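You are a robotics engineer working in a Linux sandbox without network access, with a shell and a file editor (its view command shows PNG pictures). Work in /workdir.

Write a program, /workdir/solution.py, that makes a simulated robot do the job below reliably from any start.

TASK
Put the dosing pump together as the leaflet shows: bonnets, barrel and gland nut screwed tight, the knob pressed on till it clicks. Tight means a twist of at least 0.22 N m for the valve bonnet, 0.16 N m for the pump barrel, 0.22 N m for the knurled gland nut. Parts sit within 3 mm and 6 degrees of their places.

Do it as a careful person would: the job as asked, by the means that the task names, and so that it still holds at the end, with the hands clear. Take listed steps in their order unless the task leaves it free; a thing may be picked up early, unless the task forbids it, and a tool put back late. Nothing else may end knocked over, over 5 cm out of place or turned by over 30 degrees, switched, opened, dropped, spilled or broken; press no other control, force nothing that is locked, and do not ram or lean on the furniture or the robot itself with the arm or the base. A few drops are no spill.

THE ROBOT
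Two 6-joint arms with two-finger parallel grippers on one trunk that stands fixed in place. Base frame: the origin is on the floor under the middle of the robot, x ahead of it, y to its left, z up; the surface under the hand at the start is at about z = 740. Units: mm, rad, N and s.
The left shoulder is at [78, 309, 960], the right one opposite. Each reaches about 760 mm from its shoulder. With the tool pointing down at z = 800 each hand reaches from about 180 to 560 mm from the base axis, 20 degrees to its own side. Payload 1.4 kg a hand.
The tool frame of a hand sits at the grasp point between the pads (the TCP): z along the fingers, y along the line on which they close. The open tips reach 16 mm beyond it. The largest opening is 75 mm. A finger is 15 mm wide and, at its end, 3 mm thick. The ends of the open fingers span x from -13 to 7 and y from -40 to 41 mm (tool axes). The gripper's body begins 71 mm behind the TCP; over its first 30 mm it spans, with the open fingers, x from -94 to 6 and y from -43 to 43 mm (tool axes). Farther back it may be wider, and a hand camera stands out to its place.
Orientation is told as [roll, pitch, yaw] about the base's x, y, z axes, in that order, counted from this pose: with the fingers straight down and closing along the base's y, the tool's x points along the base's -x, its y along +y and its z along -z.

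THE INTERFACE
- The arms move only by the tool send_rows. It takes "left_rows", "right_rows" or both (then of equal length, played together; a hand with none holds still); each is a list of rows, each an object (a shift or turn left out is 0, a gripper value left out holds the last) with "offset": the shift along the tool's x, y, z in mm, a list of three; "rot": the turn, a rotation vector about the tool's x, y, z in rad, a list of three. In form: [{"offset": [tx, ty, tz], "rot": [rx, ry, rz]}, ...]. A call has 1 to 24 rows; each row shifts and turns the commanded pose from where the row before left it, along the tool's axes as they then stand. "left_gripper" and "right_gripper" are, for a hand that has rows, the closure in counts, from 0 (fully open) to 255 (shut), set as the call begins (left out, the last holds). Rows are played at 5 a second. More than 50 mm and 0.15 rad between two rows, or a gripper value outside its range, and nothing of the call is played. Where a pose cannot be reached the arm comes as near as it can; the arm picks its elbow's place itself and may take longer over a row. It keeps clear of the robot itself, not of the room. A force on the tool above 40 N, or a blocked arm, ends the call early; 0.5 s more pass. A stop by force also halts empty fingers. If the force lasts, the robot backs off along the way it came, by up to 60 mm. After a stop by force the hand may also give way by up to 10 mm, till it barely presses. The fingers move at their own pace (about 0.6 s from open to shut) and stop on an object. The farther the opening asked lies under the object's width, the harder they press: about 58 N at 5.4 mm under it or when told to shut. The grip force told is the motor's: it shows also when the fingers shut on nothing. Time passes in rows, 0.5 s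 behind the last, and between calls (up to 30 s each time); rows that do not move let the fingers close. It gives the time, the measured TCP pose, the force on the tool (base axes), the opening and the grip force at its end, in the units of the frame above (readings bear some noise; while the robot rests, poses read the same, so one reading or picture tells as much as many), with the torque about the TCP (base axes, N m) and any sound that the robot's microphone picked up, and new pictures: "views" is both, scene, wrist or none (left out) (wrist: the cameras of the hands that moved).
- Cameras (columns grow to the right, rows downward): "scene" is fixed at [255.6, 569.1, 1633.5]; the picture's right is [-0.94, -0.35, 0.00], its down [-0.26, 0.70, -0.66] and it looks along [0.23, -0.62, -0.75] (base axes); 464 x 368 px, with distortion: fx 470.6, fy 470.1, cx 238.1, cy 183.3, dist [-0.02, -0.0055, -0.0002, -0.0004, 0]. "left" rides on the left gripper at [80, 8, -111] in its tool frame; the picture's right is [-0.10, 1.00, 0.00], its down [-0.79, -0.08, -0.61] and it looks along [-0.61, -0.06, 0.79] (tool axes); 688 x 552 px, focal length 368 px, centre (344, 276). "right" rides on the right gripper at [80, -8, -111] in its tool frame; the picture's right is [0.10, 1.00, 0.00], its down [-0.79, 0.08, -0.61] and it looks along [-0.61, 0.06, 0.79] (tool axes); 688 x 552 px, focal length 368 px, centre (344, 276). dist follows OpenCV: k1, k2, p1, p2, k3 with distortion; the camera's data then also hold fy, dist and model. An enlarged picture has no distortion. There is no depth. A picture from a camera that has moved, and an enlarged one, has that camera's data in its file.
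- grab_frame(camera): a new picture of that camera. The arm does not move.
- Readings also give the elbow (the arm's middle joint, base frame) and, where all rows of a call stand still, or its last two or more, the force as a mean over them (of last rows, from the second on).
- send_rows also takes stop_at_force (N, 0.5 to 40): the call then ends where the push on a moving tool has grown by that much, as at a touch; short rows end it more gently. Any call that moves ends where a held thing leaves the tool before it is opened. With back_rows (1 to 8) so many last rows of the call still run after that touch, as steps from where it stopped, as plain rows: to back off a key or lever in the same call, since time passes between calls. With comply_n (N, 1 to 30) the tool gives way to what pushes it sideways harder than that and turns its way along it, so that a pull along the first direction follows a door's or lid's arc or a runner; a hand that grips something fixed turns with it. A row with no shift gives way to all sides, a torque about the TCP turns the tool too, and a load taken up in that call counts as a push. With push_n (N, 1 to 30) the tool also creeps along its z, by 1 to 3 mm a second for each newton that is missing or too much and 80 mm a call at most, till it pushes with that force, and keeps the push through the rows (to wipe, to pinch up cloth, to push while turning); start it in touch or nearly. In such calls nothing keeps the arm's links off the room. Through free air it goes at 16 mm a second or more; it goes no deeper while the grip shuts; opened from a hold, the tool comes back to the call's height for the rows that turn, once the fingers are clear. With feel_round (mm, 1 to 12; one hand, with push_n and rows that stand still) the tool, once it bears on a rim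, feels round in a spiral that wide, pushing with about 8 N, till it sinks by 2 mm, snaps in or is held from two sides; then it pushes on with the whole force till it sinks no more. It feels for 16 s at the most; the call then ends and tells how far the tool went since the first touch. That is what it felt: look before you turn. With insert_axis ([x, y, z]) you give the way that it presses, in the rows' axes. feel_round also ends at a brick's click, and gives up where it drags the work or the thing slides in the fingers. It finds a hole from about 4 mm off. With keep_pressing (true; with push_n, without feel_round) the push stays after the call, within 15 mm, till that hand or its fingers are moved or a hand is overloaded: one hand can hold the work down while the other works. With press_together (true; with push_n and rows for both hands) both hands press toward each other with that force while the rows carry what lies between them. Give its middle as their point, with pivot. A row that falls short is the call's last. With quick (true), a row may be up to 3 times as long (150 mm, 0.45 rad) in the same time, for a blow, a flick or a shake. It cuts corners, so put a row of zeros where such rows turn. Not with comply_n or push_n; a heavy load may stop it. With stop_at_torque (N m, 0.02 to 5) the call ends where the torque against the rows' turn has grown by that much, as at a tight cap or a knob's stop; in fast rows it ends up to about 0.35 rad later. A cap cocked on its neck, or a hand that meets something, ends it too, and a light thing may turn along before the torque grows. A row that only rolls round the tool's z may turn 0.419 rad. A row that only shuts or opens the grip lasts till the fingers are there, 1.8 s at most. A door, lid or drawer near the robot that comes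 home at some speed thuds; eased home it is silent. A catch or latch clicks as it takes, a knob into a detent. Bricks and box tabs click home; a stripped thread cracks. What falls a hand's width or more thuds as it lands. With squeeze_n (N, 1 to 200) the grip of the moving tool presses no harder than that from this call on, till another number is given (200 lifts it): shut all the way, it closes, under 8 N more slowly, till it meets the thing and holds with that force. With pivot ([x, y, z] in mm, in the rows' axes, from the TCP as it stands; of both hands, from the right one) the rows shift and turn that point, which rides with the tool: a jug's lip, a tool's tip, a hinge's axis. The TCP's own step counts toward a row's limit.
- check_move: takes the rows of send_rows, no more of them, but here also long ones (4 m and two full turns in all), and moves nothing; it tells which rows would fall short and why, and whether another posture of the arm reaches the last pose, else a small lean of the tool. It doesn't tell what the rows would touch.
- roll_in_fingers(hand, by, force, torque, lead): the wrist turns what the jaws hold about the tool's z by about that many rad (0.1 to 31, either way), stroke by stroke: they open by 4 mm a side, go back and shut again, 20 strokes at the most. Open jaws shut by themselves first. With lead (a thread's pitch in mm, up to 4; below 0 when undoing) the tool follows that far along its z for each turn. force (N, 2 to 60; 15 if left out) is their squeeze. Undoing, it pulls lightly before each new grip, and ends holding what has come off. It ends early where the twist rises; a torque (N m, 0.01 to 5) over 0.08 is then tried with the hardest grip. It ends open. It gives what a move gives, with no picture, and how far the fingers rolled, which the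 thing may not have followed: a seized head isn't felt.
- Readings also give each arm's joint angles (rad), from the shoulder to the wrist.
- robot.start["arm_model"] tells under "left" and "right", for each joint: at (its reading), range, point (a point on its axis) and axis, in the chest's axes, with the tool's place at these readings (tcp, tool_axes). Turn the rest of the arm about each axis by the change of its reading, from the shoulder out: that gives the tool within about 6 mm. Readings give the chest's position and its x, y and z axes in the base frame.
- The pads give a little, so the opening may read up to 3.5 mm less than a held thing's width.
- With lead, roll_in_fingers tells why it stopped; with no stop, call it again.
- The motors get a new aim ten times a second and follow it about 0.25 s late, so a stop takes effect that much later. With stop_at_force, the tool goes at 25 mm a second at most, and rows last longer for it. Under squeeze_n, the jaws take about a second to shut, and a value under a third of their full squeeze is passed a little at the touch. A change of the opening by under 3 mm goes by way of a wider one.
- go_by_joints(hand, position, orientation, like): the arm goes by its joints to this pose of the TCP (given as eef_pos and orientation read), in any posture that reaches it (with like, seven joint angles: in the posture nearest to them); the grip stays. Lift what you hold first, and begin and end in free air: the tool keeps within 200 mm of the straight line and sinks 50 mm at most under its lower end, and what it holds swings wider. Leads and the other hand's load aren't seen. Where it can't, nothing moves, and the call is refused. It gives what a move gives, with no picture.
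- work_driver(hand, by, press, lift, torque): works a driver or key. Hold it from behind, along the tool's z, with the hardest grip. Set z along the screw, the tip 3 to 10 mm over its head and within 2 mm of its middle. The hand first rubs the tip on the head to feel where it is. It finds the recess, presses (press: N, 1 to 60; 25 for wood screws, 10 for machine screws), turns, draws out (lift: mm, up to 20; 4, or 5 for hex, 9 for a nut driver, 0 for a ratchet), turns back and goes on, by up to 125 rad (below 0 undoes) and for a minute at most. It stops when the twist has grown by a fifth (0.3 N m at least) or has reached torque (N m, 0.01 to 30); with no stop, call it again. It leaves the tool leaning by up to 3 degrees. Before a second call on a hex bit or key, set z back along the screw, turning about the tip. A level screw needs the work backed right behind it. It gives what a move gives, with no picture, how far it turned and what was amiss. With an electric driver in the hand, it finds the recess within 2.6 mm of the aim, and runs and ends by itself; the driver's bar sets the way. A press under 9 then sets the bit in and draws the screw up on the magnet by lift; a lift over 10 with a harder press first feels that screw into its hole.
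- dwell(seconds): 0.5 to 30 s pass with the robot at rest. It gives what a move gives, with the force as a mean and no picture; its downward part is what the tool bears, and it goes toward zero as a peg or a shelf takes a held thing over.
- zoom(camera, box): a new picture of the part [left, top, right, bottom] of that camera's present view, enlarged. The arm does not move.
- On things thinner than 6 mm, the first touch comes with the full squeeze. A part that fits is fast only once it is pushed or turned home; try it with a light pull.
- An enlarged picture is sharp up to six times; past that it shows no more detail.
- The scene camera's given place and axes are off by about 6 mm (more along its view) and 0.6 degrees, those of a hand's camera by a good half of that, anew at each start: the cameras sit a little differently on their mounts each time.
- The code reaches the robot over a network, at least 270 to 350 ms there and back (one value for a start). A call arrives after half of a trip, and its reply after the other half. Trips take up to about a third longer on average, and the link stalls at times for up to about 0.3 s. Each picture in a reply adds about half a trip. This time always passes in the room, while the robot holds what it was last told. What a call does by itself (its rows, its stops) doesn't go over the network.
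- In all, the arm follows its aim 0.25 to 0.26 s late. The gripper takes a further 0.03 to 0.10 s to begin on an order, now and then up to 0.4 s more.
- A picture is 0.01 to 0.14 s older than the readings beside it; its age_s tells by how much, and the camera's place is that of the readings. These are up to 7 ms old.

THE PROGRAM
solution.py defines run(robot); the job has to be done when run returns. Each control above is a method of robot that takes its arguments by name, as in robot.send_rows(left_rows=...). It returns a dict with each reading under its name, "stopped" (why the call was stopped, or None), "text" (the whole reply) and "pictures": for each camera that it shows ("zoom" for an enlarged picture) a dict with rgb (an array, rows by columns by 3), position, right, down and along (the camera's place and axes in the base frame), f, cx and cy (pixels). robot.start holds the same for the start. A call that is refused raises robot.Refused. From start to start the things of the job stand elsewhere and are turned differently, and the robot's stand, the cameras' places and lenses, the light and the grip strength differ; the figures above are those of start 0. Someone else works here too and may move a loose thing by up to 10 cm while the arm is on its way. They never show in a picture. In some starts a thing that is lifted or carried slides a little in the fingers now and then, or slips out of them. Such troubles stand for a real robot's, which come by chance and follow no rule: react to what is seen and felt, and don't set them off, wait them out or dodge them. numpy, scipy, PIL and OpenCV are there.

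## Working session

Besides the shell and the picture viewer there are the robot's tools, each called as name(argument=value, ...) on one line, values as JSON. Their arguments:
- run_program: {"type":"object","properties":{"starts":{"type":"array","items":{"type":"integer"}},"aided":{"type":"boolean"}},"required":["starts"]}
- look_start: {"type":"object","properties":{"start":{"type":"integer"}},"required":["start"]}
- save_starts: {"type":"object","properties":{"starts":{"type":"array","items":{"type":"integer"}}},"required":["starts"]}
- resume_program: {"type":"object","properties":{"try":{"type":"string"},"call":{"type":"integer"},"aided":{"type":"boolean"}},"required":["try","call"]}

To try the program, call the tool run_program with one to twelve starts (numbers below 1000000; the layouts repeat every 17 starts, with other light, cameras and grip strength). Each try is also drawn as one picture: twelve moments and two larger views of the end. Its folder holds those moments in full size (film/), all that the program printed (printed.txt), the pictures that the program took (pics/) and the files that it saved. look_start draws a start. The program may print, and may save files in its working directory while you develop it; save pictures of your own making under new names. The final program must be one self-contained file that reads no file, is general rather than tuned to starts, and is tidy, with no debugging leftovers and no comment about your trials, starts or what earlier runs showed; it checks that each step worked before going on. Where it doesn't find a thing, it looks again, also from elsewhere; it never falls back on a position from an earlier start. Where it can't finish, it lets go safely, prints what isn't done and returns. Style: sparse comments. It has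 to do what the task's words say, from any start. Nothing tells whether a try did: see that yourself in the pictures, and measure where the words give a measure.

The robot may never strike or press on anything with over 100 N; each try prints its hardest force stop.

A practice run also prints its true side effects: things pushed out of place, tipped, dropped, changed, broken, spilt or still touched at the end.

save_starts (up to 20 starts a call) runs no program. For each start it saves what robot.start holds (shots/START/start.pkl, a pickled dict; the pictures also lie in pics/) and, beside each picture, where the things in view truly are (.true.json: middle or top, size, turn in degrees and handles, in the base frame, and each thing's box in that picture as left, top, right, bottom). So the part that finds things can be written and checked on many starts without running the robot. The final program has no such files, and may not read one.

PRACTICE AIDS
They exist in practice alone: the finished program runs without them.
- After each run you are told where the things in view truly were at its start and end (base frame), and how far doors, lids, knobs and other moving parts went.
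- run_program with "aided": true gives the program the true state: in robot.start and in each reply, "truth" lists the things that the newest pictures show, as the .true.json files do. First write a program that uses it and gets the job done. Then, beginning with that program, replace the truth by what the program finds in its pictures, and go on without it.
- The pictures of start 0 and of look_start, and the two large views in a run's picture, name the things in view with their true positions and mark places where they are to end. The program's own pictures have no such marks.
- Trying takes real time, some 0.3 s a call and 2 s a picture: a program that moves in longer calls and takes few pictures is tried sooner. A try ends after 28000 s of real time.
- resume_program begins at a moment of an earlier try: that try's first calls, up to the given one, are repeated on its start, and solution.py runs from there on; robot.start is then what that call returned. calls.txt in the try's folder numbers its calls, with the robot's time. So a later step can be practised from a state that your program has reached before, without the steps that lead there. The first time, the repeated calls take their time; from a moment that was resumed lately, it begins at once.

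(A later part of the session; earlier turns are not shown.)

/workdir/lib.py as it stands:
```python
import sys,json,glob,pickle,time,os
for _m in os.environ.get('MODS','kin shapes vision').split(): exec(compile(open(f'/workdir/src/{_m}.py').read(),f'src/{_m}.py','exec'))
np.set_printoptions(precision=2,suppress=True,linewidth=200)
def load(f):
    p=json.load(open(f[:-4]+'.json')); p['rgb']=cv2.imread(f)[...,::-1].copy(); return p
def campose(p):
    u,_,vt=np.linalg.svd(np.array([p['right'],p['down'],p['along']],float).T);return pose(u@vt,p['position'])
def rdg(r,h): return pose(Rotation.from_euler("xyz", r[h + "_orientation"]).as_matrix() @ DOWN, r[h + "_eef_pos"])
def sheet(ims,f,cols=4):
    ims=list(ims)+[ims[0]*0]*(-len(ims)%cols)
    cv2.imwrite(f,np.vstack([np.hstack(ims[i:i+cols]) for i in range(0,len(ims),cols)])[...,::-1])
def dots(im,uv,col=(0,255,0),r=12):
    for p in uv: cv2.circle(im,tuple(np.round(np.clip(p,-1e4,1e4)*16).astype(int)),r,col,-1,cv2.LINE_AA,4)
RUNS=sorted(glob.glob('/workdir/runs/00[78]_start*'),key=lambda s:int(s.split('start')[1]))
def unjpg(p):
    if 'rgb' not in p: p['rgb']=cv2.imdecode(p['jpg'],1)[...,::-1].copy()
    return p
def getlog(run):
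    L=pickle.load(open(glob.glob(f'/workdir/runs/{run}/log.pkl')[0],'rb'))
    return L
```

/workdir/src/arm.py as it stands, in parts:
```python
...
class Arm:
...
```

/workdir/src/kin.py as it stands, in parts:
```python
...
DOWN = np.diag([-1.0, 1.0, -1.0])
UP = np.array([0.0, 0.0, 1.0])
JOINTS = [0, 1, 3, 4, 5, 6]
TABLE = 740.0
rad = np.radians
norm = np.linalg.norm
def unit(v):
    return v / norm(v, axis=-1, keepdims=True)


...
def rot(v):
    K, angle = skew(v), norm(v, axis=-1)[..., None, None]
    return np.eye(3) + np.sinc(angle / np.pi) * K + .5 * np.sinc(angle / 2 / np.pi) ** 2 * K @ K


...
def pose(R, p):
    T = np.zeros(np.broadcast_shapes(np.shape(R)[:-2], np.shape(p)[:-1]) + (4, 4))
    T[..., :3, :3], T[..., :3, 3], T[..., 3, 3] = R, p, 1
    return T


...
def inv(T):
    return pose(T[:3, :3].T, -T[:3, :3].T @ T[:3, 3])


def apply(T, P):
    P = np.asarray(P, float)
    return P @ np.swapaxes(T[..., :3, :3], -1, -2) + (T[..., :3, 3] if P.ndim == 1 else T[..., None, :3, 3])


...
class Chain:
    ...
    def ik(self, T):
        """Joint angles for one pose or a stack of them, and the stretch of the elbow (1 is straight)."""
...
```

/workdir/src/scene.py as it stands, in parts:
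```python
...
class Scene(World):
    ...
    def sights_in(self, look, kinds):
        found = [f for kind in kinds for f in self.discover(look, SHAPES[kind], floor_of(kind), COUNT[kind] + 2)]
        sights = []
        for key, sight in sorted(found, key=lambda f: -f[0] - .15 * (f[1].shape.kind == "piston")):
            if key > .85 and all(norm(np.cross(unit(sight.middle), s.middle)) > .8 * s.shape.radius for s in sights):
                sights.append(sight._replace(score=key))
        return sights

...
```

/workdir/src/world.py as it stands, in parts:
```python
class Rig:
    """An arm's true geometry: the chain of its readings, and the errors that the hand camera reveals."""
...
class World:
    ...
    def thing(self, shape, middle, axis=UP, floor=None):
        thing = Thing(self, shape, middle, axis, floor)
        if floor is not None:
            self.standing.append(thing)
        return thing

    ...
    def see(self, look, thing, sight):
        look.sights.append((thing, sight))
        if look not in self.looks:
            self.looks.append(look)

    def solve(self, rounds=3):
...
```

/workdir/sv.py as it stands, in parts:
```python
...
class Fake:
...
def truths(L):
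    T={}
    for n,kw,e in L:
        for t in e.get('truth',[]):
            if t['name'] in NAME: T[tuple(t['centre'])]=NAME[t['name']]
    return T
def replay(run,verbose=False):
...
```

```bash
cd /workdir; cat > z3.py <<'E'
from sv import *
L=getlog('010_start16')
for n,kw,e in L[-9:]:
    print(n,len(kw.get('left_rows',[])),e.get('t'),e.get('left_eef_pos'),e.get('left_joint angles'),e.get('left_ft_force'),[(c,np.array(p['position']),p.get('age_s')) for c,p in e['pictures'].items()])
print(L[-2][2]['text'][-500:])
E
export OMP_NUM_THREADS=1; python z3.py
```

```text
send_rows 0 33.0 [201.3, 565.3, 991.7] [-1.084, 0.265, 0.0, 1.475, 1.386, 1.571, 0.016] [-0.8, -1.2, 0.3] []
send_rows 15 36.9 [361.0, 487.5, 968.6] [-0.529, 0.496, 0.0, 1.248, 1.398, 1.571, -0.229] [-1.2, -1.4, -0.8] [('left', array([ 283.9,  470.3, 1076.4]), 0.038)]
zoom 0 None None None None [('zoom', array([ 283.9,  470.3, 1076.4]), 0.018)]
zoom 0 None None None None [('zoom', array([ 284.1,  470.3, 1076.5]), 0.038)]
send_rows 12 43.6 [494.4, 606.6, 998.2] [-0.614, 0.977, 0.0, 0.319, 1.36, 1.573, 0.012] [-1.3, -1.1, -1.8] [('left', array([ 392.8,  541.3, 1056.9]), 0.044)]
send_rows 17 48.1 [588.2, 309.2, 991.9] [-0.019, 0.899, 0.0, 0.497, 1.271, 1.574, 0.03] [-18.5, -1.0, -11.8] [('left', array([ 468.7,  310.5, 1051.7]), 0.039)]
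send_rows 17 52.6 [515.2, 27.6, 971.8] [0.539, 0.953, 0.0, 0.469, 1.281, 1.574, 0.014] [-11.1, 7.4, -7.6] [('left', array([ 418.1,   91.6, 1036.5]), 0.039)]
send_rows 13 56.2 [381.3, 138.9, 961.2] [0.433, 0.534, 0.0, 1.223, 1.403, 1.569, 0.255] [2.4, -1.6, 0.7] [('left', array([ 307.5,  158.5, 1070.8]), 0.048)]
send_rows 19 61.0 [199.7, 561.0, 995.0] [-1.079, 0.244, 0.0, 1.487, 1.391, 1.58, 0.021] [-0.1, 1.1, 0.8] []
_pos: [196.0, -562.0, 993.3]
right_orientation: [-0.012, -0.016, -1.107]
right_ft_force: [0.8, -1.1, 1.2]
right_mean force: [0.72, -1.13, 0.48]
right_wrist_torque: [-0.06, 0.0, 0.01]
right_gripper_width: 75.2
right_finger_force: 0.1
right_joint angles: [-1.087, 0.244, 0.0, 1.494, 1.388, 1.583, 0.017]
right_elbow: [98.8, -374.7, 1216.1]
left joints allow a turn about the tool's z of: [2.443, -1.745]
chest position: [-0.1, 0.1, 960.1]
chest axes: [[1.0, 0.0, 0.0], [0.0, 1.0, 0.0], [0.0, 0.0, 1.0]]
```

View /workdir/runs/010_start16/film.png

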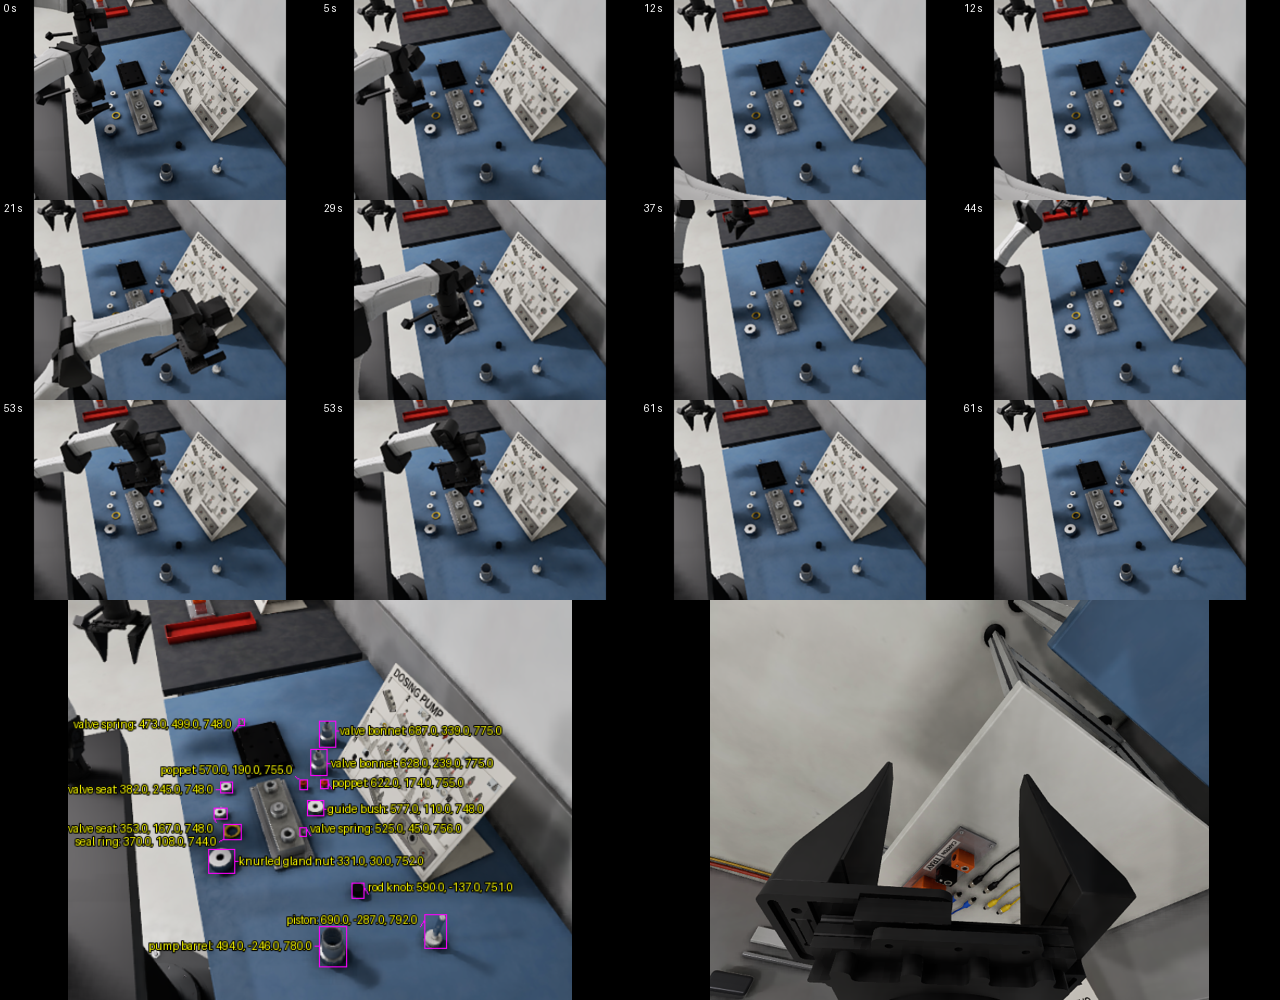

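```bash
cd /workdir; cat > z3.py <<'E'
from sv import *
for s in (16,3,1):
  L=getlog(f'010_start{s}'); rb=Fake(L); sc=Scene(); arms={h:Arm(rb,sc,h) for h in('left','right')}; cmd={}
  for n,kw,e in L:
    if n=='go_by_joints': cmd[kw['hand']]=pose(Rotation.from_euler('xyz',kw['orientation']).as_matrix()@DOWN,kw['position'])
    for h,a in arms.items():
        if h+'_rows' in kw:
            for r in kw[h+'_rows']: cmd[h]=cmd[h]@pose(rot(np.array(r.get('rot',[0,0,0.]))),r.get('offset',[0,0,0]))
            qc,st=a.chain.ik(cmd[h]); q=np.array(e[h+'_joint angles'])[JOINTS]
            if e['pictures'] and (s==16 or st>.95): print(s,h[0],np.degrees(qc).round(1),np.degrees(q-qc).round(1),'%.3f'%st,e[h+'_ft_force'],e[h+'_wrist_torque'])
E
export OMP_NUM_THREADS=1; python z3.py
```

```text
16 r [-30.3  30.   70.7  80.1  90.4 -13.5] [ 0.3 -1.3  1.1 -0.6  0.6  0.6] 0.879 [-1.8, 0.7, -0.5] [-0.06, -0.01, -0.01]
16 r [-35.5  55.4  18.8  88.2  89.7   1.4] [ 0.4 -1.5 -0.5  0.3  0.8 -0.6] 0.999 [0.4, 0.8, -0.2] [-0.03, 0.02, 0.02]
16 r [-0.7 55.5 21.  87.2 89.7  1.4] [-0.4 -2.5  5.2 -2.2  0.1 -0.5] 0.998 [0.9, -0.3, 1.3] [-0.01, 0.01, 0.05]
16 r [31.3 55.4 18.8 88.1 90.9  0.3] [-0.3 -1.8  3.2 -1.7 -0.7  0. ] 0.999 [0.6, 0.3, 0.9] [0.04, -0.01, 0.02]
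16 r [24.6 28.7 71.2 78.9 89.1 15.5] [ 0.4  1.2  1.4  0.3  0.8 -0.4] 0.877 [0.6, 0.4, -1.3] [-0.04, -0.02, 0.03]
16 l [-29.8  29.6  70.3  80.9  90.8 -13.8] [-0.5 -1.2  1.2 -0.8 -0.8  0.7] 0.881 [-1.2, -1.4, -0.8] [0.02, -0.01, -0.02]
16 l [-35.6  56.6  17.1  88.7  90.8   1.3] [  0.4  -0.6   1.2 -10.8  -0.7  -0.7] 1.000 [-1.3, -1.1, -1.8] [0.17, -0.31, -0.02]
16 l [-0.8 53.7 17.1 88.7 90.8  1.3] [ -0.3  -2.2  11.4 -15.9  -0.6   0.4] 1.000 [-18.5, -1.0, -11.8] [-0.01, -0.47, 0.01]
16 l [31.2 56.6 17.  88.7 90.8  0.1] [ -0.3  -2.    9.8 -15.3  -0.6   0.7] 1.000 [-11.1, 7.4, -7.6] [-0.27, -0.37, 0.04]
16 l [24.4 28.9 71.5 79.6 89.1 15.4] [ 0.4  1.7 -1.4  0.8  0.8 -0.8] 0.876 [2.4, -1.6, 0.7] [0.04, 0.01, 0.0]
3 r [-35.5  50.4  26.4  85.5  89.7   1.4] [ 0.3 -0.8 -0.8 -0.2  0.5 -0.5] 0.994 [-1.3, 0.4, 0.3] [-0.03, -0.01, 0.02]
3 r [-0.7 47.5 28.7 84.3 89.8  0.3] [-0.4  0.8 -0.5  0.1 -0.3  0.1] 0.992 [-0.8, -0.9, -1.4] [-0.02, 0.01, -0.01]
3 r [31.3 50.4 26.4 85.5 90.9  1.4] [-0.4 -2.1  2.9 -1.9 -0.6 -0.5] 0.994 [-3.3, -2.3, -1.5] [0.01, -0.01, 0.01]
3 l [-35.6  50.5  26.8  85.2  90.8   1.3] [ 0.5  0.4 -2.6  0.8 -0.4 -0.6] 0.994 [-2.9, -1.4, -1.1] [0.02, -0.05, -0.03]
3 l [-0.9 47.6 29.  84.  89.6  1.3] [-0.2  1.8 -1.2  0.7  0.4 -0.4] 0.991 [-1.3, 0.3, -0.9] [0.01, -0.02, 0.02]
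3 l [31.1 47.6 29.  84.  90.8  0.1] [-0.4  0.3  1.9 -0.5 -0.7  0.4] 0.991 [1.2, -0.9, 0.4] [0.02, 0.04, 0.0]
1 r [-35.6  50.3  27.   85.1  90.    1.3] [ 0.4 -1.5  1.5 -0.8  0.1 -0.7] 0.993 [-1.4, 0.9, -0.3] [0.01, -0.01, 0.03]
1 r [-0.8 48.5 27.  84.9 90.8  1.3] [-0.4 -0.5  0.9 -1.9 -0.4  0. ] 0.993 [-0.7, -0.2, -0.4] [0.01, -0.07, 0.02]
1 r [31.2 50.3 28.5 85.1 89.6  0.1] [-0.3  0.   0.6 -2.4  0.5  0.4] 0.992 [-1.3, -0.6, -1.1] [0.02, -0.12, -0.01]
1 l [-35.8  56.4  15.6  90.5  89.8   1.2] [ 0.4 -3.3  5.  -2.7  0.4 -0.8] 1.000 [-1.8, -1.2, -0.4] [0.06, 0.01, 0.0]
1 l [-1.  56.4 15.6 90.5 90.2  1.2] [-0.6 -2.6  6.4 -3.2 -0.4 -0.5] 1.000 [1.6, -0.1, 0.0] [0.01, 0.02, 0.03]
1 l [31.  56.4 15.6 90.5 90.8  0.1] [-0.4 -2.8  4.7 -2.6 -0.4  0.2] 1.000 [-1.2, 1.0, -1.0] [-0.03, -0.03, -0.03]
```

```bash
cd /workdir; cat > z3.py <<'E'
from sv import *
ms=Scene.make_sense
Scene.make_sense=lambda s,l:None
Rig.SPREAD[12:18]=rad(1)
for s in sys.argv[1:]:
    L,sc,arms,looks=replay(f'010_start{s}')
    T=truths(L); th={}
    for lk in looks:
        ss=sc.sights_in(lk,[k for k in COUNT if k not in('spring','port','boss')]); C=lk.camera
        for sg in ss:
            p=apply(C,sg.middle); c=min([c for c,k in T.items() if k==sg.shape.kind],key=lambda c:norm(p-c))
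            if norm(p-c)<55 and sg.score>1:
                if c not in th: th[c]=sc.thing(sg.shape,np.array(c),UP,TABLE); i=th[c].slot; sc.H[i,i]+=np.eye(3)/.4**2; sc.b[i]+=np.array(c)/.4**2
                sc.see(lk,th[c],sg)
    sc.solve(6)
    print(s,'wobble',np.array([np.degrees(norm(lk.wobble[3:])) for lk in looks]),[len(lk.sights) for lk in looks])
    sd=np.sqrt(np.diag(sc.covariance))
    for a in arms.values(): e=a.rig.errors; print(np.degrees(e[:6]),np.degrees(e[6:12]),'play',np.degrees(e[12:18]),np.degrees(sd[a.rig.slot][12:18]),e[18:21],np.degrees(e[21:]))
    R=[]
    for lk in looks:
        for t,sg in lk.sights:
            m=apply(inv(lk.camera),t.middle); R.append((t.kind,norm(np.cross(unit(m),sg.middle)),100*(norm(sg.middle)/norm(m)-1)))
    print({k:(np.round(np.median([r[1] for r in R if r[0]==k]),1).item(),np.round(np.median([r[2] for r in R if r[0]==k]),1).item()) for k in {r[0] for r in R}})
E
export OMP_NUM_THREADS=1; python z3.py 16 1 7 > v/o1.txt & python z3.py 3 9 > v/o2.txt; wait; cat v/o1.txt v/o2.txt
```

```text
16 wobble [0.05 0.   0.04 0.05 0.05 0.21 0.   0.03 0.17 0.11] [1, 0, 1, 7, 6, 4, 0, 2, 3, 8]
[ 0.92 -2.39 -2.32  7.27  2.25  3.3 ] [0.   4.76 3.79 9.95 8.99 0.  ] play [-0.29 -0.28 -2.49 -2.41  0.35 -0.01] [0.08 0.13 0.16 0.17 0.08 0.11] [23.09  2.21 -3.08] [-0.17 -0.82 -0.  ]
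[ 0.46 -0.61 -1.19 -1.44  0.94 -0.85] [0.   0.85 2.32 7.78 9.04 0.  ] play [-0.13  0.18  0.26  0.06 -0.08 -0.05] [0.07 0.28 0.46 0.29 0.08 0.12] [-7.5   0.88 -4.16] [-0.02 -0.21 -0.02]
{'bonnet': (3.9, -1.2), 'seat': (0.2, -0.3), 'nut': (0.2, -2.8), 'knob': (0.2, 2.4), 'barrel': (0.1, 0.3), 'poppet': (0.1, 0.8), 'bush': (0.2, -1.6), 'ring': (0.1, -0.4)}
1 wobble [0.07 0.   0.07 0.07 0.03 0.09 0.   0.05 0.06 0.03] [3, 0, 1, 5, 7, 1, 0, 2, 6, 7]
[ 0.55 -0.88 -0.1  -1.06  1.08  1.25] [ 0.    1.4   2.85  5.16  9.05 -0.  ] play [-0.12 -0.14  0.14  0.1   0.12 -0.02] [0.06 0.09 0.15 0.14 0.09 0.1 ] [-1.93 -0.07  1.35] [-0.08 -0.35 -0.  ]
[ 0.76 -0.16 -0.91  2.54  1.59 -3.01] [0.   1.69 2.37 5.9  9.01 0.  ] play [-0.22 -0.09  0.03  0.08 -0.4   0.01] [0.05 0.07 0.09 0.07 0.09 0.09] [ 8.51  1.87 -1.46] [ 0.15 -0.31 -0.07]
{'bonnet': (0.1, 2.5), 'seat': (0.1, -0.3), 'nut': (0.1, -1.9), 'knob': (0.2, 1.8), 'barrel': (0.1, 0.5), 'poppet': (0.1, 1.2), 'piston': (0.1, 1.2), 'bush': (0.1, -0.5), 'ring': (0.1, 0.8)}
7 wobble [0.15 0.   0.09 0.06 0.19 0.16 0.   0.05 0.09 0.11] [3, 0, 3, 5, 6, 4, 0, 2, 6, 6]
[ 0.04 -0.07 -0.74  0.87 -0.15  4.47] [0.   0.77 2.4  6.45 9.1  0.  ] play [-0.06 -0.08  0.35  0.28  0.09 -0.11] [0.07 0.23 0.4  0.2  0.08 0.09] [2.92 3.88 0.57] [-0.02 -0.41 -0.04]
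[-0.06 -0.1  -1.1   2.14  0.44  1.63] [ 0.    1.13  2.24  6.27  9.06 -0.  ] play [-0.16 -0.24  0.05 -0.07  0.06  0.05] [0.04 0.05 0.08 0.09 0.07 0.08] [ 7.42  1.06 -1.16] [-0.18 -0.61  0.03]
{'bonnet': (0.2, 2.1), 'seat': (0.1, -1.3), 'nut': (0.1, -2.4), 'knob': (0.0, 3.3), 'barrel': (0.1, 0.3), 'poppet': (0.2, 0.5), 'piston': (0.2, 1.0), 'bush': (0.1, -0.9), 'ring': (0.1, 0.7)}
3 wobble [0.06 0.   0.19 0.11 0.18 0.02 0.   0.11 0.09 0.07] [1, 0, 4, 6, 11, 1, 0, 2, 6, 9]
[ 0.32  0.08 -0.44  1.15 -0.66  2.63] [0.   0.31 2.69 6.87 9.01 0.  ] play [-0.16 -0.28  0.03  0.19  0.01 -0.03] [0.06 0.45 0.6  0.4  0.09 0.09] [5.28 5.79 1.44] [-0.02 -0.08 -0.03]
[ 0.06  0.13 -0.53 -1.28  0.01 -3.66] [ 0.   -0.56  2.3   6.17  8.98 -0.  ] play [-0.16  0.04  0.65  0.5   0.02 -0.04] [0.05 0.05 0.26 0.33 0.07 0.09] [-5.39  2.44  2.75] [ 0.01 -0.25 -0.04]
{'barrel': (0.1, -0.5), 'piston': (0.3, 0.4), 'bush': (0.1, -0.3), 'nut': (0.3, -3.3), 'bonnet': (0.1, 2.4), 'knob': (0.1, 1.5), 'poppet': (0.1, 0.7), 'seat': (0.1, -0.6), 'ring': (0.0, 0.6)}
9 wobble [0.08 0.   0.01 0.07 0.06 0.3  0.   0.13 0.34 0.12] [3, 0, 2, 4, 7, 3, 0, 4, 7, 8]
[-0.71  0.23 -1.26  2.75 -2.75 -0.66] [ 0.    1.    2.06  9.68  9.03 -0.  ] play [-0.13 -0.05 -0.06 -0.17 -0.1  -0.09] [0.05 0.08 0.11 0.12 0.05 0.07] [ 8.79  2.69 -2.3 ] [-0.34 -0.43  0.06]
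[ 0.26 -0.54 -0.57 -1.77  1.55 -2.41] [0.   1.01 2.65 6.71 9.   0.  ] play [-0.14 -0.18 -0.29 -0.23 -0.09 -0.11] [0.04 0.22 0.39 0.23 0.06 0.09] [-7.5   3.47  0.17] [-0.   -0.24 -0.03]
{'barrel': (0.2, 0.1), 'bush': (0.1, 0.2), 'nut': (0.1, -1.9), 'bonnet': (0.1, 2.6), 'knob': (0.1, 0.4), 'poppet': (0.0, 1.2), 'seat': (0.1, 0.7), 'ring': (0.1, 1.0)}
```

```bash
cd /workdir; cat > z5.py <<'E'
from lib import *
for n in range(17):
    S=pickle.load(open(f'shots/{n}/start.pkl','rb'))
    print(n,[(c[0],round(p['f'],1),p['cx'],p['cy'],p['rgb'].shape[1],'dist' in p) for c,p in S['pictures'].items() if c!='scene'],end=' | ' if n%2==0 else '\n')
from sv import *
L=getlog('010_start16')
ims=[unjpg(e['pictures']['left'])['rgb'] for n,kw,e in L if 'left' in e['pictures']]
z=[unjpg(e['pictures']['zoom'])['rgb'] for n,kw,e in L if 'zoom' in e['pictures']]
sheet([cv2.resize(i,(500,400)) for i in (ims[1],ims[3],ims[5])],'v/a.png',3)
E
python z5.py
```

```text
0 [('r', 368.3, 344.0, 276.0, 688, False), ('l', 368.3, 344.0, 276.0, 688, False)] | 1 [('r', 368.3, 344.0, 276.0, 688, False), ('l', 368.3, 344.0, 276.0, 688, False)]
2 [('r', 368.3, 344.0, 276.0, 688, False), ('l', 368.3, 344.0, 276.0, 688, False)] | 3 [('r', 368.3, 344.0, 276.0, 688, False), ('l', 368.3, 344.0, 276.0, 688, False)]
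4 [('r', 368.3, 344.0, 276.0, 688, False), ('l', 368.3, 344.0, 276.0, 688, False)] | 5 [('r', 368.3, 344.0, 276.0, 688, False), ('l', 368.3, 344.0, 276.0, 688, False)]
6 [('r', 368.3, 344.0, 276.0, 688, False), ('l', 368.3, 344.0, 276.0, 688, False)] | 7 [('r', 368.3, 344.0, 276.0, 688, False), ('l', 368.3, 344.0, 276.0, 688, False)]
8 [('r', 368.3, 344.0, 276.0, 688, False), ('l', 368.3, 344.0, 276.0, 688, False)] | 9 [('r', 368.3, 344.0, 276.0, 688, False), ('l', 368.3, 344.0, 276.0, 688, False)]
10 [('r', 368.3, 344.0, 276.0, 688, False), ('l', 368.3, 344.0, 276.0, 688, False)] | 11 [('r', 368.3, 344.0, 276.0, 688, False), ('l', 368.3, 344.0, 276.0, 688, False)]
12 [('r', 368.3, 344.0, 276.0, 688, False), ('l', 368.3, 344.0, 276.0, 688, False)] | 13 [('r', 368.3, 344.0, 276.0, 688, False), ('l', 368.3, 344.0, 276.0, 688, False)]
14 [('r', 368.3, 344.0, 276.0, 688, False), ('l', 368.3, 344.0, 276.0, 688, False)] | 15 [('r', 368.3, 344.0, 276.0, 688, False), ('l', 368.3, 344.0, 276.0, 688, False)]
16 [('r', 368.3, 344.0, 276.0, 688, False), ('l', 368.3, 344.0, 276.0, 688, False)] | 
```

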